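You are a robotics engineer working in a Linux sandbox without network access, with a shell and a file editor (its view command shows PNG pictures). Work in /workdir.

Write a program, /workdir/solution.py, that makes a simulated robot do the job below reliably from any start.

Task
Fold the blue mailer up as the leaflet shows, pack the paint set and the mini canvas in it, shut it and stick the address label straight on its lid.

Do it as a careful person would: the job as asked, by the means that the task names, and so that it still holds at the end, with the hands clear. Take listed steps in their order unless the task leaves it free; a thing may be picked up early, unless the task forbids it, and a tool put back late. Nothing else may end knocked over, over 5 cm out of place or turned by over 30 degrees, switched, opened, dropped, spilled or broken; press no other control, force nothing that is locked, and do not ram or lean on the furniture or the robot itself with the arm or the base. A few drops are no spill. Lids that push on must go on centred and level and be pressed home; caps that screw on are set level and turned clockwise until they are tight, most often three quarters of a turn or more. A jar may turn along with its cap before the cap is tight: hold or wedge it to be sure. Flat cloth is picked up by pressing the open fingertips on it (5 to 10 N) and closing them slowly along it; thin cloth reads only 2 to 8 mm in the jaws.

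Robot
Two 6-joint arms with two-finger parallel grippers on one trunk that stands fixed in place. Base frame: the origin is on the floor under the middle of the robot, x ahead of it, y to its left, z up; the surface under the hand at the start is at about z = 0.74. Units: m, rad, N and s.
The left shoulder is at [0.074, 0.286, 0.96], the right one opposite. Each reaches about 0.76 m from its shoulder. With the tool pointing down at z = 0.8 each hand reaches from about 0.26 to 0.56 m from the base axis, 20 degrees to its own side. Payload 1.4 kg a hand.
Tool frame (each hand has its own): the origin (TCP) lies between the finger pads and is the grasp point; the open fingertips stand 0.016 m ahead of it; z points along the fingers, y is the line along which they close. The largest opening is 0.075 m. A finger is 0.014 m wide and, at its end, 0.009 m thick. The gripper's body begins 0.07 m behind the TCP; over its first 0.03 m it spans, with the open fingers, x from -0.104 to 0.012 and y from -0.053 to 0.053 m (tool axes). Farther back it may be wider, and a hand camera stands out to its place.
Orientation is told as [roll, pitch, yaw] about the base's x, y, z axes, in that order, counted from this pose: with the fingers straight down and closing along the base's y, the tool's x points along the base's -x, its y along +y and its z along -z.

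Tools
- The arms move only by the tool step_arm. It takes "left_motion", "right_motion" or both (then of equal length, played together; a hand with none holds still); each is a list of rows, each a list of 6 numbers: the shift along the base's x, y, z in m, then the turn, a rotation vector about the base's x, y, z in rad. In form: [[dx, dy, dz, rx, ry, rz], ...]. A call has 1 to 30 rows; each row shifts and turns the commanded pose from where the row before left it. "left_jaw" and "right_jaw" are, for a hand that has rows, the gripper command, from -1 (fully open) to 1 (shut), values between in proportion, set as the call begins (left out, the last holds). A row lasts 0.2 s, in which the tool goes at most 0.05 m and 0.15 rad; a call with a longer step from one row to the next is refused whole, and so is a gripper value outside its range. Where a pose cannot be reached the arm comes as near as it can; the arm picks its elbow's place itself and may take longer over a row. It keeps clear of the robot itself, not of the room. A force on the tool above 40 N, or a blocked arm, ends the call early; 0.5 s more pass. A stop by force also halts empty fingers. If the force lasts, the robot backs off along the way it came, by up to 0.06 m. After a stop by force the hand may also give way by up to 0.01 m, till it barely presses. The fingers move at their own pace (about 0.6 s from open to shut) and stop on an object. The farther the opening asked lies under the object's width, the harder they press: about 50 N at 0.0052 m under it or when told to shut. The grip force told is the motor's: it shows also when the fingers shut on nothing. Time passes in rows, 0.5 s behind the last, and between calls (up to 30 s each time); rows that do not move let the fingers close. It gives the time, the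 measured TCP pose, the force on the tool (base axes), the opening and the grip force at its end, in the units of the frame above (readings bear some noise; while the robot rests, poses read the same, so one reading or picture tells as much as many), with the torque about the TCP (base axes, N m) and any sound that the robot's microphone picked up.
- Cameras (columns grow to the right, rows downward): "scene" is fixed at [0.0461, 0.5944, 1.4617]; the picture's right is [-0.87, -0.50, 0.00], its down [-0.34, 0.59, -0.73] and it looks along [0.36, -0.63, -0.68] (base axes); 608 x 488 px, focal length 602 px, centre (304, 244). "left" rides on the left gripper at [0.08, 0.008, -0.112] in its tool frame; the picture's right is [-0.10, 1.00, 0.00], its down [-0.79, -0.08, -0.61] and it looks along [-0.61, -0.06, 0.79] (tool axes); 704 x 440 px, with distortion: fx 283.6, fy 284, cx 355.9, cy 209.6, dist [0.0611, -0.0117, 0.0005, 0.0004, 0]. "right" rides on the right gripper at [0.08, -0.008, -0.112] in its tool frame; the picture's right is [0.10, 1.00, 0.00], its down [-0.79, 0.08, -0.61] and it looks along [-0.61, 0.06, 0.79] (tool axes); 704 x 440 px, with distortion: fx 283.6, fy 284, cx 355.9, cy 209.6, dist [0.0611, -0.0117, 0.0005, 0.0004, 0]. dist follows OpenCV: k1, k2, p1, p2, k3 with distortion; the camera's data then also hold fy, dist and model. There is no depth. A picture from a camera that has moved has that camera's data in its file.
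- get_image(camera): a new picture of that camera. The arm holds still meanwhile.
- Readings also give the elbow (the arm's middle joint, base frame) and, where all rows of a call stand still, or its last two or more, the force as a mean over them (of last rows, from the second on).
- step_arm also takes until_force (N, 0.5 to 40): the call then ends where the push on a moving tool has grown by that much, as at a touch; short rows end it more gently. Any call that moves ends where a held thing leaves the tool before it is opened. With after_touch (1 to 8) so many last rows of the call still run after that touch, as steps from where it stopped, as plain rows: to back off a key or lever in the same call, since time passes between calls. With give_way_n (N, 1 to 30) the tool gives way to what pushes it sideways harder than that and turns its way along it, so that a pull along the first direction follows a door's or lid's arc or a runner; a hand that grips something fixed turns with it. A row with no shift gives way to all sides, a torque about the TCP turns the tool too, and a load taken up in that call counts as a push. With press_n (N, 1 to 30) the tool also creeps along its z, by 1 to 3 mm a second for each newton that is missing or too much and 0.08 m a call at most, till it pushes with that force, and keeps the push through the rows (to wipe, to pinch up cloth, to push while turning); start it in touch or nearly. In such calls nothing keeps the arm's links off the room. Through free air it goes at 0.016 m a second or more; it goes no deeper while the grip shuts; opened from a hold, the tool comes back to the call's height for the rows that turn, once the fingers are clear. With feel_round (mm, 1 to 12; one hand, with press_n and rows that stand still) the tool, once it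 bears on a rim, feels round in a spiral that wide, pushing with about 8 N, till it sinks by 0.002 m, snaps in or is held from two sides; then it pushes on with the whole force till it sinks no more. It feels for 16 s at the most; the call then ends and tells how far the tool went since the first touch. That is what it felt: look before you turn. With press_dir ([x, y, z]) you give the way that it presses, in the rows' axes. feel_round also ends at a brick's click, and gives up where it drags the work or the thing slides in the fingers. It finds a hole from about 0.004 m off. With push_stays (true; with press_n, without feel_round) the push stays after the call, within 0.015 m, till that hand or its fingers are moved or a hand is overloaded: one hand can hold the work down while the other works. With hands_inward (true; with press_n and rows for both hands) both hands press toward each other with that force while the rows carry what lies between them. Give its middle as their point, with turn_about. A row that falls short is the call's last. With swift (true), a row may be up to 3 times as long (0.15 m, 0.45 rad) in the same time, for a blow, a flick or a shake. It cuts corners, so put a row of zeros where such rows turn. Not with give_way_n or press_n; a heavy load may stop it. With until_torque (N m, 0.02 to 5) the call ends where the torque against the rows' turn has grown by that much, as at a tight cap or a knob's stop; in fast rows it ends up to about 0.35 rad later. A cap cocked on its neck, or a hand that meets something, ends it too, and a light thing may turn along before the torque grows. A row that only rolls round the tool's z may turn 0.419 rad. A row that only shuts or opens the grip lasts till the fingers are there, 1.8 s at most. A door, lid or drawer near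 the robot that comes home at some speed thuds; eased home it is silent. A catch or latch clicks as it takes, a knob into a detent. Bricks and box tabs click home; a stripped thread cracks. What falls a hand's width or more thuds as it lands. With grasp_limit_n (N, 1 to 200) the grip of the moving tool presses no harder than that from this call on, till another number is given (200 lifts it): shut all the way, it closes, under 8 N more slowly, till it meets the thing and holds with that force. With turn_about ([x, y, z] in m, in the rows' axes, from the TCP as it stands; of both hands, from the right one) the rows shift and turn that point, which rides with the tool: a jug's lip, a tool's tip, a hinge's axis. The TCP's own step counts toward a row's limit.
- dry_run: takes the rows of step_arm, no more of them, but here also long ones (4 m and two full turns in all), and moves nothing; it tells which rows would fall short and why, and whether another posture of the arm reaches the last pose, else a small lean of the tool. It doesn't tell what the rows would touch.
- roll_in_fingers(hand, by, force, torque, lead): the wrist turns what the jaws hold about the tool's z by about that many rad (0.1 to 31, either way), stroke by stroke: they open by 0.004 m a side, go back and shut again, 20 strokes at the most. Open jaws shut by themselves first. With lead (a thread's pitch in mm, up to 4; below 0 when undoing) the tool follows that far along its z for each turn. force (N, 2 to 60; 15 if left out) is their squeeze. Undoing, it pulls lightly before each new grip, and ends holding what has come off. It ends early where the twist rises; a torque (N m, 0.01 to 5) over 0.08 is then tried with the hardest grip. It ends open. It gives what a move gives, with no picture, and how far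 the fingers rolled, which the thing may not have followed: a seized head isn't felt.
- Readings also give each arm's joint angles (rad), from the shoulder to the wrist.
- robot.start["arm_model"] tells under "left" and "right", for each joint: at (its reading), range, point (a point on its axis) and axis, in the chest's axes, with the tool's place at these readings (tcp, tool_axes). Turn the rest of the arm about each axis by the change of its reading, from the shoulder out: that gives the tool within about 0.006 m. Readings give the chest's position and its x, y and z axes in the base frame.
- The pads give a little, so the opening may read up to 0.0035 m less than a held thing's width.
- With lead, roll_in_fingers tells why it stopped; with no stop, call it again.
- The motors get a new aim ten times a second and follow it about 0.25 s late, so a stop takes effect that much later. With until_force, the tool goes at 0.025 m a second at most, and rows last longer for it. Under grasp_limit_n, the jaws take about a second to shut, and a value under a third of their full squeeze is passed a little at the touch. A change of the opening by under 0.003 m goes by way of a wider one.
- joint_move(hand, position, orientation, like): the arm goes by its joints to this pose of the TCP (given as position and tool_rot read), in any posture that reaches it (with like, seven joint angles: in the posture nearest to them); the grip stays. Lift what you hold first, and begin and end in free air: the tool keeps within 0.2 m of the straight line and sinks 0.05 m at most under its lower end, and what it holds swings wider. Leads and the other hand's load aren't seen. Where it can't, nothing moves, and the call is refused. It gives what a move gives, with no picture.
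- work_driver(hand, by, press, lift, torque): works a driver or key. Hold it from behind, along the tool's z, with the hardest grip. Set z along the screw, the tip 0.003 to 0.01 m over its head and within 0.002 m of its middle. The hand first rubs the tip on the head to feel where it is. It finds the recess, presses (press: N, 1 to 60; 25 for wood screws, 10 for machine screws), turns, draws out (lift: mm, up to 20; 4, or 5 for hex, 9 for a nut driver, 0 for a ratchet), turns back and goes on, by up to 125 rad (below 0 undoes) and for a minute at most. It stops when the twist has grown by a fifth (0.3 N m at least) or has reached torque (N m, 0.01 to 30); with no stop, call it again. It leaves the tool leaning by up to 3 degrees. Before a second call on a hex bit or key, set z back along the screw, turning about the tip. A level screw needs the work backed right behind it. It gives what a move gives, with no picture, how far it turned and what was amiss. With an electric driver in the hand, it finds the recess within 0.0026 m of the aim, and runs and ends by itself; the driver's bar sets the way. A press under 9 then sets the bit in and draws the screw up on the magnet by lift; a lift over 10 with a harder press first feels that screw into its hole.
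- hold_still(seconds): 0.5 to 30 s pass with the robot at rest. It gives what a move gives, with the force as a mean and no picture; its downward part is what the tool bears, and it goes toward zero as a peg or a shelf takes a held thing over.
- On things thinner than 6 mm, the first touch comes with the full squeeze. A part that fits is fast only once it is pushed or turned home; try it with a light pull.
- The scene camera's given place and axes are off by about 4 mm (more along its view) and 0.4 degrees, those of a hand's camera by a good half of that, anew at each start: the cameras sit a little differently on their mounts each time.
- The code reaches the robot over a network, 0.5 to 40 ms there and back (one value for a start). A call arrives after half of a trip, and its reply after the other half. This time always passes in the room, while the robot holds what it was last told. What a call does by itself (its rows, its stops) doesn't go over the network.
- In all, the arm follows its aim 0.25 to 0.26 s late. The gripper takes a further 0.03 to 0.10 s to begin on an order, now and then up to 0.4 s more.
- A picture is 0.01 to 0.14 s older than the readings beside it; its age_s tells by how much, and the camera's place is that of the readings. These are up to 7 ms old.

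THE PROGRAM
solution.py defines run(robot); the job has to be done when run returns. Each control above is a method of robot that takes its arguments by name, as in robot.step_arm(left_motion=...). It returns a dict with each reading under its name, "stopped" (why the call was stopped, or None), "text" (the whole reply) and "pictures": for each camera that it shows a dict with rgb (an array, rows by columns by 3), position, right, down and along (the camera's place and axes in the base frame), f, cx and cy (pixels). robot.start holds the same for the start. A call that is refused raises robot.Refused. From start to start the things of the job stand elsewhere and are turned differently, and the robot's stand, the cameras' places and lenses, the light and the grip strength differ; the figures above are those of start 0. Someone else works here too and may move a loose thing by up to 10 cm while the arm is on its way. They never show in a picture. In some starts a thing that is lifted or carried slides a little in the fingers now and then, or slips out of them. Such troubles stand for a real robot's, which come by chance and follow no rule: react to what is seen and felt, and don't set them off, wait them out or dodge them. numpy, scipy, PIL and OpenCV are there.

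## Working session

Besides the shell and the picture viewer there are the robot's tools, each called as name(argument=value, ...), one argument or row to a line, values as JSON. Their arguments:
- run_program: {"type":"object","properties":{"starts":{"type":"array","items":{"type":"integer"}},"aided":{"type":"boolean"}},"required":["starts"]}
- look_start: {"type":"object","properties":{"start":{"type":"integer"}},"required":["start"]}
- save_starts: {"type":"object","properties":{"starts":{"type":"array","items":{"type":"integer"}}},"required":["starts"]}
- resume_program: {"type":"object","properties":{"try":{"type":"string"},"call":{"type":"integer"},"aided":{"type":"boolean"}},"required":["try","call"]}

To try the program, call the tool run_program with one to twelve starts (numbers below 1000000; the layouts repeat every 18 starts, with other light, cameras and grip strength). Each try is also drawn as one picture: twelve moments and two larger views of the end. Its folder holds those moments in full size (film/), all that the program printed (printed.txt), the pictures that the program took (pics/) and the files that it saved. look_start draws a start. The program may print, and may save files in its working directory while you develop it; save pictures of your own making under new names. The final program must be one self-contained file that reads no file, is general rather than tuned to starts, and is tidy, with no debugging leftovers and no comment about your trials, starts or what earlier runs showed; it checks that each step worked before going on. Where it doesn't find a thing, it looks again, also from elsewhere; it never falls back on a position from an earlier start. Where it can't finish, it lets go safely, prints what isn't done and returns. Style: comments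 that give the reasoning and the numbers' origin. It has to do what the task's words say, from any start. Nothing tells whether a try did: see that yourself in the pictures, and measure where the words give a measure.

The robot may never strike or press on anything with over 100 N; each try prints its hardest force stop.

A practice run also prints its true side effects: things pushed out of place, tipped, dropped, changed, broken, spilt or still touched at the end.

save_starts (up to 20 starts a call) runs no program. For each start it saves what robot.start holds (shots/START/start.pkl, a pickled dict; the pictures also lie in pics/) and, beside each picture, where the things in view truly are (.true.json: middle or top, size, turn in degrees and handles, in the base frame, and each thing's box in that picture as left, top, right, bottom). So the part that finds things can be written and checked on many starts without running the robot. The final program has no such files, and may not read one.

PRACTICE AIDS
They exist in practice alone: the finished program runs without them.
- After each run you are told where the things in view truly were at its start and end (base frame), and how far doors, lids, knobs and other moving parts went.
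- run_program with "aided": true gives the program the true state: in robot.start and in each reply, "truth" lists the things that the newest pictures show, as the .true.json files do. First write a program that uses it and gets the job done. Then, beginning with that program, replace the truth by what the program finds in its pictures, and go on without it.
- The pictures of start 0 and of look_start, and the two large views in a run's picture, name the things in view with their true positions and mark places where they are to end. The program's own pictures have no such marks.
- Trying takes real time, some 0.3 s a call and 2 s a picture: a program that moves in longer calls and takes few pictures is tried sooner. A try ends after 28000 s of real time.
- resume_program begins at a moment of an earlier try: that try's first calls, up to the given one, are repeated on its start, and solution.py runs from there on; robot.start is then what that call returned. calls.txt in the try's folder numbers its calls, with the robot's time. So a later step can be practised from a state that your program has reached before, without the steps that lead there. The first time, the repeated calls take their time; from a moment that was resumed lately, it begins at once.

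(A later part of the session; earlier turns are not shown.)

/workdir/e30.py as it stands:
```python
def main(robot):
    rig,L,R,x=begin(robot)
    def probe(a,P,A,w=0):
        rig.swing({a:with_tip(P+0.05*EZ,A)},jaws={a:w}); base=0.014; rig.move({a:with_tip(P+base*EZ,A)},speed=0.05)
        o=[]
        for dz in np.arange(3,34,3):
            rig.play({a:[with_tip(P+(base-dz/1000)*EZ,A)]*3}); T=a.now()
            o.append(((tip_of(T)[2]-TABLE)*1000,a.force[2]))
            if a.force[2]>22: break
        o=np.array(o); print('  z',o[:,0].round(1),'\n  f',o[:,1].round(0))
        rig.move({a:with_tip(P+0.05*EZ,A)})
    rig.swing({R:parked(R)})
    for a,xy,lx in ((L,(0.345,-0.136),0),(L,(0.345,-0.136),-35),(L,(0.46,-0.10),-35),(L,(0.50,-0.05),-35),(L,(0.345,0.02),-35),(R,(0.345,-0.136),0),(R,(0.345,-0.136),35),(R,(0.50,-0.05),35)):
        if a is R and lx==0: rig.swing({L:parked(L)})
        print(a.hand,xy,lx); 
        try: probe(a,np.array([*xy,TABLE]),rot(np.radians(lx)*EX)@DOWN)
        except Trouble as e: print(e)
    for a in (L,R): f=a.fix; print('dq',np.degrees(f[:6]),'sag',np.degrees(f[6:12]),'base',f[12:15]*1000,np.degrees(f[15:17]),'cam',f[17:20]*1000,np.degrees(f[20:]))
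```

```bash
cd /workdir; ls; wc -l src/*.py x.py e2[6-9].py e30.py; cat b o; cat src/ORDER
```

```text
b
build.py
cal0.py
cal3.py
cal_003_start0.pkl
cal_003_start7.pkl
e20.py
e21.py
e22.py
e23.py
e24.py
e25.py
e26.py
e27.py
e28.py
e29.py
e30.py
fix_003_start0.pkl
fix_003_start7.pkl
geo0.py
guard.py
lg.py
maps.py
mock.py
o
old
pics
reach.py
replay.py
runs
rv.py
s7.py
shots
solution.py
src
start0
stiff.py
t1.py
t2.py
t3.py
util.py
x.py
  185 src/arm.py
  124 src/blank.py
   45 src/dev.py
   65 src/hand.py
  172 src/kin.py
   88 src/mailer.py
   50 src/see.py
   99 src/survey.py
   52 x.py
   27 e26.py
   36 e27.py
   70 e28.py
   25 e29.py
   18 e30.py
 1056 total
#!/bin/bash
# b eN [run mark]
e=$1; shift; cat x.py $e.py > /tmp/exp.py; python3 build.py /tmp/exp.py "$@"
#!/bin/bash
# print out.txt of the last run(s)
n=$(ls runs|tail -1|cut -c1-3); for d in runs/${1:-$n}_*; do echo "## $d"; cat $d/out.txt; done
kin
see
hand
arm
blank
survey
mailer
```

```bash
cd /workdir; cat src/kin.py src/see.py src/hand.py
```

```text
import itertools
import math
import time

import cv2
import numpy as np
from scipy.spatial.distance import cdist
from scipy.spatial.transform import Rotation

EX, EY, EZ = np.eye(3)
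HANDS = ("left", "right")
TABLE = 0.740
DOWN = np.diag([-1.0, 1.0, -1.0])   # tool axes (columns) at tool_rot = 0


def unit(v):
    v = np.asarray(v, float)
    return v / np.linalg.norm(v)


def cross(a, b):
    """np.cross for one pair, many times faster."""
    return np.array([a[1] * b[2] - a[2] * b[1], a[2] * b[0] - a[0] * b[2], a[0] * b[1] - a[1] * b[0]])


def rot(vec):
    """Rotation matrix of a rotation vector."""
    return cv2.Rodrigues(np.asarray(vec, float))[0]


def rotvec(matrix):
    return Rotation.from_matrix(matrix).as_rotvec()


def wrap(angle):
    return (angle + np.pi) % (2 * np.pi) - np.pi


def pose(position=(0, 0, 0), axes=None):
    T = np.eye(4)
    T[:3, 3] = position
    if axes is not None:
        T[:3, :3] = axes
    return T


def inv(T):
    return pose(-T[:3, :3].T @ T[:3, 3], T[:3, :3].T)


def apply(T, points):
    return np.asarray(points, float) @ T[:3, :3].T + T[:3, 3]


def turn_about(point, axis, angle):
    R = rot(np.asarray(axis, float) * angle)
    return pose(point - R @ point, R)


def between(A, B, s):
    """The pose a share s of the way from A to B."""
    turn = rotvec(B[:3, :3] @ A[:3, :3].T)
    return pose(A[:3, 3] + s * (B[:3, 3] - A[:3, 3]), rot(s * turn) @ A[:3, :3])


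def shifted(T, shift):
    return pose(T[:3, 3] + shift, T[:3, :3])


def nudged(T, step):
    """T moved by a shift and a rotation vector in its own axes."""
    return T @ pose(step[:3], rot(step[3:]))


def on_table(x, y, yaw):
    return pose([x, y, TABLE], rot(yaw * EZ))


def yaw_of(T):
    return math.atan2(T[1, 0], T[0, 0])


def least_squares(errors, x, step, scale=None, rounds=4):
    """Gauss-Newton from x. Errors far beyond scale count little. Gives x, its errors and its information."""
    x = np.array(x, float)
    for _ in range(rounds):
        e = errors(x)
        J = np.array([(errors(x + d) - e) / step for d in step * np.eye(len(x))]).T
        change = np.zeros(len(x))
        for k in range(1 if scale is None else 4):
            weight = np.ones(len(e)) if k == 0 else 1 / (1 + ((e + J @ change) / scale) ** 2)
            information = (J.T * weight) @ J + 1e-9 * np.eye(len(x))
            change = -np.linalg.solve(information, (J.T * weight) @ e)
        x += change
    return x, errors(x), information


def read_pose(reply, hand):
    R = Rotation.from_euler("xyz", reply[hand + "_tool_rot"]).as_matrix() @ DOWN
    return pose(reply[hand + "_position"], R)


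class Kinematics:
    """One arm, from robot.start["arm_model"]; the unused third joint is left out."""
    JOINTS = [0, 1, 3, 4, 5, 6]
    # From the model: where the last two axes cross (tool axes), and the three links in the arm's plane.
    WRIST = np.array([-0.044, 0.0, -0.1663])
    UPPER_ARM, FOREARM, WRIST_LINK = 0.264, 0.2523, 0.074

    def __init__(self, start, hand):
        m = start["arm_model"][hand]
        chest = np.asarray(start["chest position"], float)
        self.at = np.array(m["at"])[self.JOINTS]
        self.range = np.array(m["range"])[self.JOINTS]
        self.points = np.array(m["point"])[self.JOINTS] + chest
        self.axes = np.array([unit(m["axis"][j]) for j in self.JOINTS])
        R = np.array(m["tool_axes"], float).T
        self.tool = pose(m["tcp"] + chest, Rotation.from_matrix(R).as_matrix())
        self.zero, _, outward = self.layout(self.tool)
        self.sense = np.sign([self.axes[0, 2], 1, 1, 1, self.axes[4] @ outward, self.axes[5] @ R[:, 2]])

    def forward(self, q):
        """Tool pose, and a point on and the direction of each joint's axis."""
        T, points, axes = np.eye(4), [], []
        for p, a, d in zip(self.points, self.axes, q - self.at):
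            points.append(apply(T, p))
            axes.append(T[:3, :3] @ a)
            T = T @ turn_about(p, a, d)
        return T @ self.tool, np.array(points), np.array(axes)

    def jacobian(self, q):
        T, points, axes = self.forward(q)
        return T, np.vstack([np.cross(axes, T[:3, 3] - points).T, axes.T])

    def layout(self, T):
        """The arm for a tool pose, elbow up: its bends (NaN if too far), its joints' places, the fifth axis."""
        wrist = apply(T, self.WRIST)
        away = wrist - self.points[0]
        heading = math.atan2(away[1], away[0])
        radial, normal = rot(heading * EZ).T[:2]
        x, z = T[:3, 0], T[:3, 2]
        outward = unit(cross(z, normal))
        pitch_joint = wrist + self.WRIST_LINK * cross(outward, normal)
        span = pitch_joint - self.points[0] - 0.02 * radial - 0.041 * EZ
        length, rise = np.linalg.norm(span), math.atan2(span[2], span @ radial)
        a, b = self.UPPER_ARM, self.FOREARM
        if length >= a + b:
            return np.full(6, np.nan), (wrist, pitch_joint, pitch_joint), outward
        upper = rise + math.acos((length ** 2 + a ** 2 - b ** 2) / (2 * length * a))
        fore = rise - math.acos((length ** 2 + b ** 2 - a ** 2) / (2 * length * b))
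        pitch = math.atan2(outward[2], outward @ radial)
        roll = math.atan2(cross(x, outward) @ z, -x @ outward)
        bends = np.array([heading, -upper, upper - fore, fore - pitch, math.asin(z @ normal), roll])
        elbow = pitch_joint - b * (math.cos(fore) * radial + math.sin(fore) * EZ)
        return bends, (wrist, pitch_joint, elbow), outward

    def posture(self, T):
        """Joint angles for a tool pose; the ranges aren't enforced."""
        return self.at + self.sense * (self.layout(T)[0] - self.zero)

    def margin(self, q):
        """Distance of the nearest joint from its end (rad); below 0 is out of range."""
        # A nearly straight elbow can't be steered, so its range counts as shorter.
        return np.nan_to_num(min(np.minimum(q - self.range[:, 0], self.range[:, 1] - q).min(), q[2] - 0.3), nan=-1)

    def shape(self, T, hand):
        """Balls that cover the hand, the wrist's motors and the forearm."""
        _, (wrist, pitch_joint, elbow), outward = self.layout(T)
        # The radii include the margin that the robot keeps between its arms.
        links = [(*(wrist + 0.064 * outward), 0.042), (*pitch_joint, 0.045)]
        links += [(*(pitch_joint + s * (elbow - pitch_joint)), 0.036) for s in (0.2, 0.4, 0.6, 0.8, 1.0)]
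        return np.vstack([placed(T, hand), links])


class Camera:
    """A picture with its lens, and the pose (columns: right, down, along) it was taken from."""

    def __init__(self, picture):
        self.rgb = np.asarray(picture["rgb"])
        self.f = np.array([picture["f"], picture.get("fy", picture["f"])])
        # The given centre counts from the picture's corner, numpy from the first pixel's middle.
        self.centre = np.array([picture["cx"], picture["cy"]]) - 0.5
        self.dist = np.array(picture.get("dist", np.zeros(5)), float)
        axes = np.array([picture["right"], picture["down"], picture["along"]], float).T
        self.T = pose(picture["position"], Rotation.from_matrix(axes).as_matrix())
        self.given, self.arm = self.T, None
        f = self.rgb.astype(np.float32)
        self.blue = (f[..., 2] - f[..., 0]) / (f[..., 2] + f[..., 0] + 20)
        self.chroma = f[..., 2] - f[..., 0]

    def project(self, points, T=None):
        T = self.T if T is None else T
        p = (np.asarray(points, float) - T[:3, 3]) @ T[:3, :3]
        z = np.maximum(p[..., 2], 1e-3)
        x, y = p[..., 0] / z, p[..., 1] / z
        k1, k2, p1, p2, k3 = self.dist
        r2 = np.minimum(x * x + y * y, 3.0)   # the polynomial holds inside the picture only
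        g = 1 + r2 * (k1 + r2 * (k2 + r2 * k3))
        out = np.stack([x * g + 2 * p1 * x * y + p2 * (r2 + 2 * x * x),
                        y * g + p1 * (r2 + 2 * y * y) + 2 * p2 * x * y], -1)
        return out * self.f + self.centre

    def rays(self, pixels):
        K = np.array([[self.f[0], 0, self.centre[0]], [0, self.f[1], self.centre[1]], [0, 0, 1]])
        p = cv2.undistortPoints(np.asarray(pixels, float).reshape(-1, 1, 2), K, self.dist).reshape(-1, 2)
        return np.c_[p, np.ones(len(p))] @ self.T[:3, :3].T

    def on_plane(self, pixels, z):
        d = self.rays(pixels)
        return self.T[:3, 3] + d * ((z - self.T[2, 3]) / d[:, 2])[:, None]

    def inside(self, pixels, border=2):
        h, w = self.rgb.shape[:2]
        return ((pixels[..., 0] > border) & (pixels[..., 0] < w - 1 - border)
                & (pixels[..., 1] > border) & (pixels[..., 1] < h - 1 - border))


def sample(image, pixels):
    p = np.asarray(pixels, np.float32)
    flat = p.reshape(-1, p.shape[-2], 2) if p.ndim > 2 else p[None]
    out = cv2.remap(image, flat[..., 0], flat[..., 1], cv2.INTER_LINEAR, borderMode=cv2.BORDER_REPLICATE)
    return out.reshape(p.shape[:-1] + image.shape[2:])


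TIP = 0.0135   # from the TCP to where the fingertips touch


def tool(tip, along, across):
    """The tool pose that has its fingertips at tip, points along one direction and closes across another."""
    z = unit(along)
    y = unit(across - z * (np.asarray(across, float) @ z))
    return pose(np.asarray(tip, float) - TIP * z, np.c_[np.cross(y, z), y, z])


def tip_of(T):
    return apply(T, [0, 0, TIP])


def with_tip(tip, axes):
    return pose(np.asarray(tip, float) - TIP * axes[:, 2], axes)


def hand_shape(opening):
    """Balls (x, y, z, radius) that cover the fingers, the gripper's body, the wrist and the camera; tool axes."""
    # A finger is a triangle, flat on the tool's +x side and sloping away on the other: x, z and its thickness.
    edge = [(0.005, TIP - 0.002, 0.004), (-0.004, TIP - 0.002, 0.004), (-0.053, -0.039, 0.016),
            (-0.083, -0.048, 0.02), (-0.083, -0.06, 0.02), (0.005, -0.06, 0.02)]
    rim = np.vstack([np.linspace(a, b, n, endpoint=False)
                     for a, b, n in zip(edge, edge[1:] + edge[:1], (1, 7, 2, 1, 4, 7))])
    fingers = [(x, side * (opening / 2 + 0.002 + out * thick), z, 0.002)
               for x, z, thick in rim for side in (-1, 1) for out in (0, 1)]
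    body = [(*p, 0.007) for p in itertools.product(np.linspace(-0.086, 0, 5), np.linspace(-0.045, 0.045, 6),
                                                   (-0.068, -0.09))]
    wrist = [(-0.046, 0, z, 0.03) for z in (-0.115, -0.14, -0.165)]
    stalk = [(x, 0, -0.128, 0.007) for x in np.arange(-0.01, 0.08, 0.015)]
    return np.array(fingers + body + wrist + stalk + [(0.088, 0, -0.121, 0.017)])


SHUT_HAND = hand_shape(0.0)
OPEN_HAND = hand_shape(0.075)


def placed(T, balls):
    return np.c_[apply(T, balls[:, :3]), balls[:, 3]]


def box_distance(points, T, half):
    """Distance of each point from a box; below 0 inside."""
    d = np.abs(apply(inv(T), points)) - half
    return np.linalg.norm(np.maximum(d, 0), axis=-1) + np.minimum(d.max(-1), 0)


def gap_to_box(balls, T, half):
    return (box_distance(balls[:, :3], T, half) - balls[:, 3]).min()


def gap_between(a, b):
    return (cdist(a[:, :3], b[:, :3]) - a[:, 3:] - b[:, 3]).min()


# The shelf that the arms stand on, with the margin that the robot keeps from it.
PLATE = pose([0.0, 0.0, 0.826]), np.array([0.166, 0.43, 0.034])


# The four long edges of the shut fingers, up to 0.04 m from their tips.
FINGER_EDGES = np.array([(x, side * (0.0085 + 0.19 * d), TIP - d) for d in np.arange(0, 0.04, 0.001)
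                         for x in (0.007, -0.006 - 0.9 * max(0, d - 0.002)) for side in (-1, 1)])
```

```bash
cd /workdir; cat src/arm.py src/survey.py src/mailer.py
```

```text
class Trouble(Exception):
    """A step that didn't work."""


class Arm:
    """One arm: its readings, its command, and the calibration that turns readings into true poses."""
    # Calibration: joint offsets, sag per N m of weight, shift and tilt of the shoulder, camera mount.
    SPREAD = np.r_[np.radians([2, 2, 2, 3, 2, 2]), np.radians([0.001, 0.06, 0.1, 0.25, 0.25, 0.5]),
                   0.015, 0.008, 0.008, np.radians([0.3, 0.7]), [0.002] * 3, np.radians([0.25] * 3)]
    USUAL = np.r_[np.zeros(6), np.radians([0, 0.02, 0.03, 0.45, 0.4, 0.5]), np.zeros(11)]
    STIFFNESS = np.array([150, 250, 120, 20, 10, 12.0])   # N m a radian, from pressing on the table

    def __init__(self, start, hand):
        self.hand = hand
        self.side = 1 if hand == "left" else -1
        self.kin = Kinematics(start, hand)
        self.fix = self.USUAL.copy()
        self.command = read_pose(start, hand)
        self.read(start)
        self.mount = inv(self.reading) @ Camera(start["pictures"][hand]).T
        self.aim = self.now()

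    def read(self, reply):
        self.reading = read_pose(reply, self.hand)
        self.q = np.array(reply[self.hand + "_joint angles"])[Kinematics.JOINTS]
        self.opening = reply[self.hand + "_opening"]
        self.force = np.array(reply.get(self.hand + "_mean force", reply[self.hand + "_ft_force"]))

    def weight(self, q):
        """The tool's pose by the readings and the torque of the arm's own weight at each joint."""
        T, p, a = self.kin.forward(q)
        # Rough masses: their scale is absorbed by the fitted sag.
        masses = np.array([0, 1.4, 1.0, 0.45, 0.4, 0.7])
        centres = np.array([p[0], (p[1] + p[2]) / 2, (p[2] + p[3]) / 2, p[4], p[5], apply(T, [-0.04, 0, -0.09])])
        beyond = np.cumsum(masses[::-1])[::-1]
        moment = np.cumsum((masses[:, None] * centres)[::-1], 0)[::-1] - beyond[:, None] * p
        return T, 9.81 * (moment[:, 0] * a[:, 1] - moment[:, 1] * a[:, 0])

    def correction(self, q, fix=None, weight=None):
        """The true tool pose is this times the pose that is read at q."""
        fix = self.fix if fix is None else fix
        T, torque = self.weight(q) if weight is None else weight
        bent = self.kin.forward(q + fix[:6] + fix[6:12] * torque)[0]
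        shoulder = self.kin.points[0]
        tilt = rot([fix[15], fix[16], 0])
        return pose(shoulder - tilt @ shoulder + fix[12:15], tilt) @ bent @ inv(T)

    def lens(self, fix=None):
        fix = self.fix if fix is None else fix
        return self.mount @ pose(fix[17:20], rot(fix[20:23]))

    def now(self):
        return self.correction(self.q) @ self.reading

    def solve(self, target):
        """The command and the joint angles that give a true pose."""
        command, q = target, self.q
        for _ in range(3):
            command = inv(self.correction(q)) @ target
            found = self.kin.posture(command)
            q = q if np.isnan(found).any() else found
        return command, found

    def loaded(self, T, force):
        """Where to aim so that the fingertips stand at T while they push with this force."""
        q = self.solve(T)[1]
        if np.isnan(q).any():
            return T
        free, J = self.kin.jacobian(q)
        bent = self.kin.forward(q + J.T @ np.r_[force, cross(TIP * T[:3, 2], force)] / self.STIFFNESS)[0]
        return pose(T[:3, 3] + bent[:3, 3] - free[:3, 3], bent[:3, :3] @ free[:3, :3].T @ T[:3, :3])

    def room(self, T, hand=SHUT_HAND):
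        """How far a pose is from the joints' ends (0.1 m for a radian) and from the robot's body."""
        margin = self.kin.margin(self.kin.posture(T))
        return 0.1 * margin if margin < 0 else min(0.1 * margin, gap_to_box(self.kin.shape(T, hand), *PLATE))


class Rig:
    """Both arms, moved along lists of true poses."""

    def __init__(self, robot):
        self.robot = robot
        self.arms = {h: Arm(robot.start, h) for h in HANDS}
        self.left, self.right = self.arms["left"], self.arms["right"]
        self.reply = robot.start

    def take(self, reply):
        self.reply = reply
        for arm in self.arms.values():
            arm.read(reply)
        return reply

    def play(self, paths, jaws=None, **options):
        """Each path is a list of true poses, one a row. Returns why it stopped, or None."""
        count = max(len(p) for p in paths.values())
        rows, commands = {}, {}
        for arm, path in paths.items():
            last = arm.command
            rows[arm], commands[arm] = [], []
            for target in list(path) + [path[-1]] * (count - len(path)):
                command, found = arm.solve(target)
                if arm.kin.margin(found) < -0.02:
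                    raise Trouble(f"the {arm.hand} hand can't reach {np.round(target[:3, 3], 3)} {found}")
                rows[arm].append(np.r_[command[:3, 3] - last[:3, 3],
                                       rotvec(command[:3, :3] @ last[:3, :3].T)].tolist())
                commands[arm].append(command)
                last = command
        for first in range(0, count, 30):
            arguments = {arm.hand + "_motion": r[first:first + 30] for arm, r in rows.items()}
            arguments.update({arm.hand + "_jaw": jaw(w) for arm, w in (jaws or {}).items()})
            reply = self.take(self.robot.step_arm(**arguments, **options))
            last = min(first + 30, count) - 1
            for arm, path in paths.items():
                arm.command, arm.aim = commands[arm][last], path[min(last, len(path) - 1)]
            if reply["stopped"]:
                for arm in paths:
                    arm.command, arm.aim = arm.reading, arm.now()
                return reply["stopped"]
            if "out of reach" in reply["text"]:
                raise Trouble(next(l for l in reply["text"].splitlines() if "out of reach" in l))
        return None

    def move(self, goals, speed=0.2, jaws=None, **options):
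        """Straight through each hand's list of poses; both hands keep in step."""
        goals = {a: g if isinstance(g, list) else [g] for a, g in goals.items()}
        paths = {arm: [] for arm in goals}
        last = {arm: arm.aim for arm in goals}
        for k in range(max(len(g) for g in goals.values())):
            ends = {arm: g[min(k, len(g) - 1)] for arm, g in goals.items()}
            count = max(1, math.ceil(max(rows_between(last[arm], ends[arm], speed) for arm in goals)))
            for arm in goals:
                paths[arm] += [between(last[arm], ends[arm], (i + 1) / count) for i in range(count)]
            last = ends
        return self.play(paths, jaws, **options)

    def swing(self, goals, jaws=None):
        """Through free air by the joints, which keeps the wrists inside their ranges."""
        paths = {}
        for arm, target in goals.items():
            start, end = arm.kin.posture(arm.aim), arm.kin.posture(target)
            if arm.kin.margin(end) < 0:
                raise Trouble(f"the {arm.hand} hand can't reach {np.round(target[:3, 3], 3)}")
            start = arm.q if np.isnan(start).any() else start
            fine = [arm.kin.forward(q)[0] for q in np.linspace(start, end, 9)]
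            offset = arm.aim @ inv(fine[0])
            fine = [between(offset @ T, T, k / 8) for k, T in enumerate(fine)]
            # The joints' own way may sag between its ends.
            low = [apply(T, OPEN_HAND[:, :3])[:, 2].min() for T in fine]
            fine = [shifted(T, max(0, min(low[0], low[-1]) - z) * EZ) for T, z in zip(fine, low)]
            count = math.ceil(8 * max(rows_between(A, B, 0.25) for A, B in zip(fine, fine[1:])) + 0.01)
            paths[arm] = [between(fine[min(int(s), 7)], fine[min(int(s), 7) + 1], s - min(int(s), 7))
                          for s in np.linspace(0, 8, count + 1)[1:]]
        return self.play(paths, jaws)

    def grip(self, widths, **options):
        return self.play({arm: [arm.aim] * 3 for arm in widths}, widths, **options)

    def anchor(self, arm):
        """Opening from a hold resets the command to some place near by; this makes it known again. Free air only."""
        angles = Rotation.from_matrix(arm.command[:3, :3] @ DOWN).as_euler("xyz")
        self.take(self.robot.joint_move(hand=arm.hand, position=arm.command[:3, 3].tolist(),
                                        orientation=angles.tolist(), like=np.insert(arm.q, 2, 0).tolist()))

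    def look(self, name):
        """A picture with the calibrated pose of its camera."""
        camera = Camera(self.robot.get_image(camera=name)["pictures"][name])
        if name in self.arms:
            arm = self.arms[name]
            camera.arm, camera.q, camera.reading = arm, arm.q, arm.reading
            camera.T = arm.now() @ arm.lens()
        return camera


def jaw(width):
    return float(np.clip(1 - 2 * width / 0.075, -1, 1))


def rows_between(A, B, speed):
    """Rows from A to B; a row lasts 0.2 s and may hold 0.05 m and 0.15 rad."""
    shift = np.linalg.norm(B[:3, 3] - A[:3, 3])
    turn = np.linalg.norm(rotvec(B[:3, :3] @ A[:3, :3].T))
    return max(shift / min(0.2 * speed, 0.045), turn / min(0.135, 2 * speed))


def parked(arm):
    """Out of the cameras' way, above everything that stands on the table."""
    return pose([0.25, arm.side * 0.42, 0.98], DOWN)


def attitude(arm, yaw=0, outward=0, back=0):
    """Tool axes: turned inward by yaw, the wrist then leaning to its own side and to the robot (degrees)."""
    lean = np.radians([-arm.side * outward, -back, 0])
    return rot(lean) @ rot(np.radians(-arm.side * yaw) * EZ) @ DOWN


# The attitudes span those in which the hands later work; every other one is taken from higher up.
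SURVEY_ATTITUDES = [(0, 0, 0), (0, 25, -15), (0, 45, 0), (-45, 35, 0), (-70, 15, 10), (-45, 0, 0), (0, -20, 10),
                    (0, 0, 35), (45, 30, 25), (85, 0, 30), (90, 35, 0), (90, 0, 0), (45, 15, -20), (40, 0, 0)]


def survey_pose(arm, lens, blank, axes, clearance):
    """The pose in this attitude from which the hand's camera sees most of the blank's rim."""
    height = TABLE + clearance - (OPEN_HAND[:, :3] @ axes.T)[:, 2].min()
    rim = apply(blank, RIM[::4])
    # The leaflet stands just behind the blank.
    farthest = max(0.50, rim[:, 0].max())
    options = []
    for x, y in itertools.product(np.arange(0.22, 0.47, 0.03), np.arange(-0.08, 0.27, 0.03)):
        T = pose([x, arm.side * y, height], axes)
        shape = placed(T, OPEN_HAND)
        if shape[:, 0].max() < farthest and gap_to_box(shape, *PLATE) > 0.04:
            pixels = lens.project(rim, T @ arm.mount)
            # The gripper hides the picture's lower half; a view from nearer the middle is sharper.
            seen = lens.inside(pixels, 15) & (pixels[:, 1] < 250)
            options.append((-seen.mean() + 0.5 * np.linalg.norm(T[:2, 3] - rim[:, :2].mean(0)), x, y, T))
    for *_, T in sorted(options)[:25]:
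        if arm.kin.margin(arm.kin.posture(T)) > 0.08:
            return T
    return None


def fit_calibration(rig, sightings, blank):
    """Both arms' calibrations and the blank's pose, from camera poses that were seen against the blank."""
    arms = list(rig.arms.values())
    size = len(Arm.SPREAD)
    weights = {id(c): c.arm.weight(c.q) for c, _, _ in sightings if c.arm}
    whiten = [np.linalg.inv(np.linalg.cholesky(covariance)) for _, _, covariance in sightings]

    def unpack(z):
        fixes = {arm: Arm.USUAL + Arm.SPREAD * z[3 + k * size:3 + (k + 1) * size] for k, arm in enumerate(arms)}
        return on_table(*(np.r_[blank[:2, 3], yaw_of(blank)] + 0.05 * z[:3])), fixes

    def errors(z):
        place, fixes = unpack(z)
        out = [z]
        for (camera, seen, _), W in zip(sightings, whiten):
            arm, T = camera.arm, camera.given
            if arm:
                T = arm.correction(camera.q, fixes[arm], weights[id(camera)]) @ camera.reading @ arm.lens(fixes[arm])
            d = inv(place @ seen) @ T
            out.append(W @ np.r_[d[:3, 3], cv2.Rodrigues(d[:3, :3])[0].ravel()])
        return np.concatenate(out)

    z, left_over, _ = least_squares(errors, np.zeros(3 + 2 * size), 1e-3, 4.0, 3)
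    place, fixes = unpack(z)
    for arm in arms:
        command = arm.solve(arm.aim)[0]
        arm.fix = fixes[arm]
        arm.aim = arm.correction(arm.q) @ command
    return place, left_over[len(z):].reshape(-1, 6)


def calibrate(rig):
    """Finds the flat blank and uses it as the target on which both arms are calibrated."""
    arms = list(rig.arms.values())
    cameras = [Camera(p) for p in rig.robot.start["pictures"].values()]
    rig.swing({arm: parked(arm) for arm in arms})
    scene = rig.look("scene")
    blank, quality = find_blank(cameras + [scene])
    if quality < 0.5:
        raise Trouble("the flat mailer isn't to be seen")
    sightings = []
    found = locate_camera(scene, blank, 0.02)
    if found:
        sightings.append((scene, found[0], found[1] + np.diag([0.004, 0.004, 0.008, 0.007, 0.007, 0.007]) ** 2))
    for arm in arms:
        lens = Camera(rig.robot.start["pictures"][arm.hand])
        for k, angles in enumerate(SURVEY_ATTITUDES):
            # 0.1 m clears the label feeder, the tallest thing near the blank.
            T = survey_pose(arm, lens, blank, attitude(arm, *angles), 0.15 - 0.05 * (k % 4 > 0))
            if T is None:
                print('no pose',arm.hand,angles)
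                continue
            rig.swing({arm: T})
            camera = rig.look(arm.hand)
            found = locate_camera(camera, blank, 0.12)
            if found:
                sightings.append((camera, *found))
        rig.swing({arm: parked(arm)})
    blank, errors = fit_calibration(rig, sightings, blank)
    return blank, sightings


def box_corners(u0, u1, v0, v1):
    return [(u0, v0), (u1, v0), (u1, v1), (u0, v1)]


def make_panels():
    """name: (parent, a point on the crease, the way from the crease into the panel, outline), on the flat blank (m).

    The sizes were measured on pictures of the blank. A name's second part is the side: 1 right, -1 left.
    """
    tuck = [(73.6, 203), (73.7, 235), (71, 243), (66.3, 249.3), (59.6, 253.5), (52, 255.3)]
    front = [(85, -49), (85, -108.2), (10, -108.2), (7, -101)]
    table = {"floor": (None, (0, 0), (0, 1), box_corners(-88.4, 88.4, -49, 49)),
             "front": ("floor", (0, -49), (0, -1), [(-u, v) for u, v in front] + [(0, -98)] + front[::-1]),
             "back": ("floor", (0, 49), (0, 1), box_corners(-85, 85, 49, 108.2)),
             "lid": ("back", (0, 108.2), (0, 1), box_corners(-78.5, 78.5, 108.2, 203)),
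             "tuck": ("lid", (0, 203), (0, 1), tuck + [(-u, v) for u, v in tuck[::-1]])}
    ear = [(85, 52), (128, 52), (131, 55), (131, 89.8), (105.6, 104.4), (85, 105.6)]
    wing = [(77, 109.5), (90, 113.2), (103, 121.2), (116, 134.3), (128, 150), (128, 177.4), (77, 196)]
    for s in (1, -1):
        sides = {"front ear": ("front", 85, [(u, -v) for u, v in ear[::-1]]),
                 "back ear": ("back", 85, ear),
                 "wing": ("lid", 77, wing),
                 "outer": ("floor", 88.4, box_corners(88.4, 147.3, -50.3, 50.3)),
                 "top": (("outer", s), 147.3, box_corners(147.3, 154.1, -46, 46)),
                 "inner": (("top", s), 154.1, [(154.1, -46), (212, -43), (212, 43), (154.1, 46)])}
        for name, (parent, crease, outline) in sides.items():
            table[name, s] = (parent, (s * crease, 0), (s, 0), [(s * u, v) for u, v in outline[::s]])
    return {name: (parent, np.array([*at, 500 * CARD]) / 1000, np.array([*way, 0.0]), np.array(outline) / 1000)
            for name, (parent, at, way, outline) in table.items()}


PANELS = make_panels()


class Mailer:
    """Where the floor lies and how far each crease is folded (degrees; 0 flat, 90 as in the shut box)."""

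    def __init__(self, T, angles=None):
        self.T = T
        self.angles = {name: 0.0 for name in PANELS} | (angles or {})

    def folded(self, angles):
        return Mailer(self.T, self.angles | angles)

    def frame(self, name):
        """The pose that takes a panel's points from the flat blank to where they are now."""
        parent, at, way, _ = PANELS[name]
        if parent is None:
            return self.T
        return self.frame(parent) @ turn_about(at, cross(way, EZ), math.radians(self.angles[name]))

    def at(self, name, u, v, w=1.5):
        """A point given in mm on the flat blank; w is 0 on the outer face and 3 on the inner."""
        return apply(self.frame(name), np.array([u, v, w]) / 1000)

    def way(self, name, u, v, w):
        return self.frame(name)[:3, :3] @ unit([u, v, w])

    def gap(self, balls, name):
        """The distance between some balls and a panel."""
        p = apply(inv(self.frame(name)), balls[:, :3])
        a = PANELS[name][3]
        edge = np.roll(a, -1, 0) - a
        d = p[:, None, :2] - a
        along = np.clip((d * edge).sum(-1) / (edge * edge).sum(-1), 0, 1)
        beside = np.linalg.norm(d - along[..., None] * edge, axis=-1).min(1)
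        crossings = ((d[..., 1] < 0) != (d[..., 1] < edge[:, 1])) & (
            (d[..., 0] * edge[:, 1] - d[..., 1] * edge[:, 0]) * edge[:, 1] < 0)
        beside[crossings.sum(1) % 2 == 1] = 0
        return (np.hypot(beside, p[:, 2] - CARD / 2) - CARD / 2 - balls[:, 3]).min()

    def touching(self, name, u, v, axes, face=-1):
        """The tool pose with the shut fingers at (u, v) and just on a panel's outer (-1) or inner (1) face."""
        F = self.frame(name)
        T = with_tip(self.at(name, u, v, 1.5 + 1.5 * face), axes)
        p = apply(inv(F) @ T, FINGER_EDGES)
        outline = PANELS[name][3]
        over = ((p[:, :2] >= outline.min(0)) & (p[:, :2] <= outline.max(0))).all(1)
        depth = (CARD / 2 - face * (p[over, 2] - CARD / 2)).max()
        return shifted(T, face * depth * F[:3, 2])


def crease_moment(length, angle, most=0):
    """What a crease pushes back with (N m) at this angle, when it has been folded that far or to most before."""
    # Measured: the card keeps 0.565 of every degree beyond 13, and springs with 3 N m a radian and metre.
    return 3.0 * length * math.radians(angle - 0.565 * max(0, max(angle, most) - 13))
```

```bash
cd /workdir; cat src/dev.py x.py e29.py e30.py
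```

```text
import pickle,base64,builtins,traceback
np.set_printoptions(precision=2,suppress=True,linewidth=200)
_out=open('out.txt','w')
def print(*a): builtins.print(*a,file=_out,flush=True)
class Rec:
    """development only: records all replies"""
    def __init__(s, robot):
        s.r=robot; s.start=robot.start; s.Refused=robot.Refused; s.log=[('start',{},robot.start)]; s.n=N0; s.truth={}; s.marks={}
        s.see(robot.start)
    def see(s,r):
        for t in r.get('truth',[]): s.truth[t['name']]=dict(t,n=s.n)
    def __getattr__(s,name):
        f=getattr(s.r,name)
        def g(**k):
            s.n+=1; r=f(**k); s.see(r)
            rr=dict(r,n=s.n)
            if 'pictures' in rr:
                rr['pictures']={c:dict(p,rgb=cv2.imencode('.png',np.asarray(p['rgb']))[1]) for c,p in rr['pictures'].items()}
            s.log.append((name,k,rr)); return r
        return g
    def angles(s):
        return ' '.join(f"{''.join(w[0] for w in n[12:].split())}={t['now']:.0f}" for n,t in sorted(s.truth.items()) if 'now' in t and t['n']==s.n and abs(t['now'])>0.5)
    def save(s): pickle.dump(s.log,open('log.pkl','wb'))
def mark(rig,name,**extra):
    r=rig.robot; d={h:{k:v for k,v in a.__dict__.items() if k!='kin'} for h,a in rig.arms.items()}
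    r.marks[name]=dict(n=r.n,arms=d,kin={h:a.kin.__dict__ for h,a in rig.arms.items()},extra=extra)
    r.marks[name]=pickle.loads(pickle.dumps(r.marks[name]))
    pickle.dump(r.marks,open('marks.pkl','wb')); print('== mark',name,r.n)
def restore(robot):
    rig=Rig.__new__(Rig); rig.robot=robot; rig.arms={}; rig.reply=robot.start
    for h in HANDS:
        a=Arm.__new__(Arm); a.__dict__.update(STATE['arms'][h]); a.kin=Kinematics.__new__(Kinematics); k=a.kin; k.__dict__.update(STATE['kin'][h]); rig.arms[h]=a
        k.zero,_,o=k.layout(k.tool); k.sense=np.sign([k.axes[0,2],1,1,1,k.axes[4]@o,k.axes[5]@k.tool[:3,2]])
    rig.left,rig.right=rig.arms['left'],rig.arms['right']
    rig.take(robot.start)
    for a in rig.arms.values():
        if np.linalg.norm(a.reading[:3,3]-a.command[:3,3])>0.004: print('anchor',a.hand,(a.reading[:3,3]-a.command[:3,3])*1000); rig.anchor(a)
    return rig,STATE['extra']
def run(robot):
    rec=Rec(robot)
    try: main(rec)
    except Exception: print(traceback.format_exc()); builtins.print('EXC')
    finally: rec.save()

def sync(a): a.command,a.aim=a.reading,a.now()
def ang(robot,*names): return [robot.truth.get('blue mailer '+n,{'now':-1})['now'] for n in names]
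class X:
    """experiment helper"""
    def __init__(s,rig,B): s.rig=rig; s.B=B
    def bt(s,p,z,y): return s.B@tool(np.array(p,float)/1000,np.array(z,float),np.array(y,float))
    def st(s,a):
        T=inv(s.B)@a.now(); return (tip_of(T)*1000).round(1), (a.force@s.B[:3,:3]).round(0), round(a.opening*1000,1)
    def show(s,t,*arms,cam='scene'):
        r=s.rig.robot; s.rig.look(cam); m=r.truth['blue mailer']
        print(t,*[v for a in arms for v in s.st(a)],r.angles(),m['centre'][:2],m['yaw'],m['tilt'] or '','' if m['n']==r.n else 'OLD')
    def truth(s):
        m=s.rig.robot.truth['blue mailer']; yaw=np.radians(m['yaw'])
        if np.cos(yaw)*s.B[0,0]+np.sin(yaw)*s.B[1,0]<0: yaw+=np.pi
        return on_table(*m['centre'][:2],yaw)
    def tie(s): s.G=s.B@inv(s.truth())
    def update(s):
        if s.rig.robot.truth['blue mailer']['centre'][0]: s.B=s.G@s.truth()
def low(axes,opening=0):
    """how far the tip block's lowest corner is under the tip's middle"""
    c=np.array([(x,y*(0.0085+opening/2),0) for x in (-0.006,0.007) for y in (-1,1)])
    return -(c@axes.T)[:,2].min()
def short(n):
    w=n[12:].split(); s={'left':-1,'right':1}.get(w[0])
    k=' '.join(w[1:] if s else w); k={'front wall':'front','back wall':'back','tuck flap':'tuck','lid wing':'wing','outer wall':'outer','wall top':'top','inner wall':'inner'}.get(k,k)
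    return (k,s) if s else k
def true_angles(robot): return {short(n):t['now'] for n,t in robot.truth.items() if 'now' in t}
def room(rig,goals,hand=None):
    n=max(len(g) for g in goals.values()); o=[]
    for k in range(n):
        P={a:g[min(k,len(g)-1)] for a,g in goals.items()}
        r=[a.room(T) for a,T in P.items()]
        if len(P)==2: r.append(gap_between(*[a.kin.shape(T,SHUT_HAND) for a,T in P.items()]))
        o.append(r)
    return (np.min(o,0)*1000).round()
def axb(M,lean_v=0,lean_u=0,yaw=0):
    """tool axes in the box frame: yaw, then body leaning toward -v, then toward +u"""
    return M.T[:3,:3]@rot(np.radians(lean_u)*EY)@rot(np.radians(lean_v)*EX)@rot(np.radians(yaw)*EZ)@DOWN
def state(x):
    x.rig.look('scene'); x.update(); return Mailer(x.B,true_angles(x.rig.robot))
def carry(x,arm,target,u=-35,yaw=0,lean=0):
    rig=x.rig; M=state(x)
    G=with_tip(M.at('front',u,-85),axb(M,90-M.angles['front']+lean,0,yaw)); path=[between(M.T,target,s)@inv(M.T)@G for s in np.linspace(0,1,7)]
    print('carry room',room(rig,{arm:path}))
    rig.swing({arm:shifted(G,0.06*EZ)},jaws={arm:0.03}); rig.move({arm:G}); rig.grip({arm:0},grasp_limit_n=30)
    rig.move({arm:[shifted(T,0.002*EZ) for T in path]+[path[-1]]},speed=0.12); rig.grip({arm:0.03},grasp_limit_n=200)
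    rig.move({arm:shifted(arm.aim,0.06*EZ)}); rig.anchor(arm); x.show('carried',arm); x.update(); print('  aim err',(tip_of(arm.now())-tip_of(arm.aim))*1000,'err',(x.B[:2,3]-target[:2,3])*1000)

def begin(robot):
    rig,ex=restore(robot); x=X(rig,ex['B']); x.G=ex['G']; x.show('start'); x.update(); return rig,rig.left,rig.right,x
def keep(x,name): mark(x.rig,name,B=x.B,G=x.G)
def main(robot):
    rig,L,R,x=begin(robot)
    M=state(x); B=x.B[:3,:3]; ax=lambda l: axb(M,l)
    H=M.touching('floor',-50,10,ax(-35),1)
    U=55
    rig.swing({L:shifted(H,0.05*EZ),R:with_tip(M.at('front',U,-130,50),ax(0))})
    rig.move({L:[shifted(H,0.008*EZ),shifted(H,-0.003*EZ),L.loaded(H,-18*EZ)],R:[with_tip(M.at('front',U,-125,10),ax(0)),with_tip(M.at('front',U,-125,-1),ax(0))]},speed=0.08)
    def edge(t,lean,F=7):
        m=M.folded({'front':t}); A=ax(lean)
        T=with_tip(m.at('front',U,-108.2,-0.5)-0.0085*A[:,1]-(0.002*t/30)*EZ,A)
        return R.loaded(T,F*m.way('front',0,1,0)+crease_moment(0.17,t)/0.059*m.way('front',0,0,1))
    def face(t,r=48,load=1,extra=0):
        m=M.folded({'front':t}); lean=np.interp(t,[110,150],[35,20])
        return R.loaded(m.touching('front',U,-49-r,ax(lean)),load*(crease_moment(0.17,t)+extra)/r*1000*(m.way('front',0,0,1)+0.4*(t>110)*m.way('front',0,1,0)))
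    fw=lambda: (rig.look('scene'),true_angles(robot)['front'],true_angles(robot)['front ear',1])[1:]
    rig.move({R:[edge(0,0)]*2},speed=0.03)
    rig.move({R:[edge(t,l) for t,l in ((10,0),(20,0),(30,10),(45,25))]+[face(65)]},speed=0.06)
    rest=25
    for t,w,e in ((90,0,0),(90,0,0),(90,10,0),(110,0,0),(125,0,0),(125,0,0),(125,10,0),(135,0,0),(135,10,0),(142,0,0.3),(142,10,0.3),(148,0,0.6),(148,10,0.6)):
        s=rig.move({R:[face(a) for a in np.arange(rest+10,t-5,15)]+[face(t,extra=e)]},speed=0.1); a=fw()
        if w: robot.hold_still(seconds=w)
        b=fw(); f=R.force@B
        rig.move({R:[face(a,load=0.5) for a in np.arange(t-15,rest+15,-15)]+[face(max(35,rest-5),load=0)]},speed=0.1); c=fw(); rest=c[0]
        print(t,w,s,a,b,'rest',c,f.round(),robot.truth['blue mailer']['centre'])
    rig.move({a:shifted(a.aim,0.08*EZ) for a in (L,R)}); x.show('up'); robot.hold_still(seconds=30); print(fw()); x.update(); keep(x,'b')
def main(robot):
    rig,L,R,x=begin(robot)
    def probe(a,P,A,w=0):
        rig.swing({a:with_tip(P+0.05*EZ,A)},jaws={a:w}); base=0.014; rig.move({a:with_tip(P+base*EZ,A)},speed=0.05)
        o=[]
        for dz in np.arange(3,34,3):
            rig.play({a:[with_tip(P+(base-dz/1000)*EZ,A)]*3}); T=a.now()
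            o.append(((tip_of(T)[2]-TABLE)*1000,a.force[2]))
            if a.force[2]>22: break
        o=np.array(o); print('  z',o[:,0].round(1),'\n  f',o[:,1].round(0))
        rig.move({a:with_tip(P+0.05*EZ,A)})
    rig.swing({R:parked(R)})
    for a,xy,lx in ((L,(0.345,-0.136),0),(L,(0.345,-0.136),-35),(L,(0.46,-0.10),-35),(L,(0.50,-0.05),-35),(L,(0.345,0.02),-35),(R,(0.345,-0.136),0),(R,(0.345,-0.136),35),(R,(0.50,-0.05),35)):
        if a is R and lx==0: rig.swing({L:parked(L)})
        print(a.hand,xy,lx); 
        try: probe(a,np.array([*xy,TABLE]),rot(np.radians(lx)*EX)@DOWN)
        except Trouble as e: print(e)
    for a in (L,R): f=a.fix; print('dq',np.degrees(f[:6]),'sag',np.degrees(f[6:12]),'base',f[12:15]*1000,np.degrees(f[15:17]),'cam',f[17:20]*1000,np.degrees(f[20:]))
```

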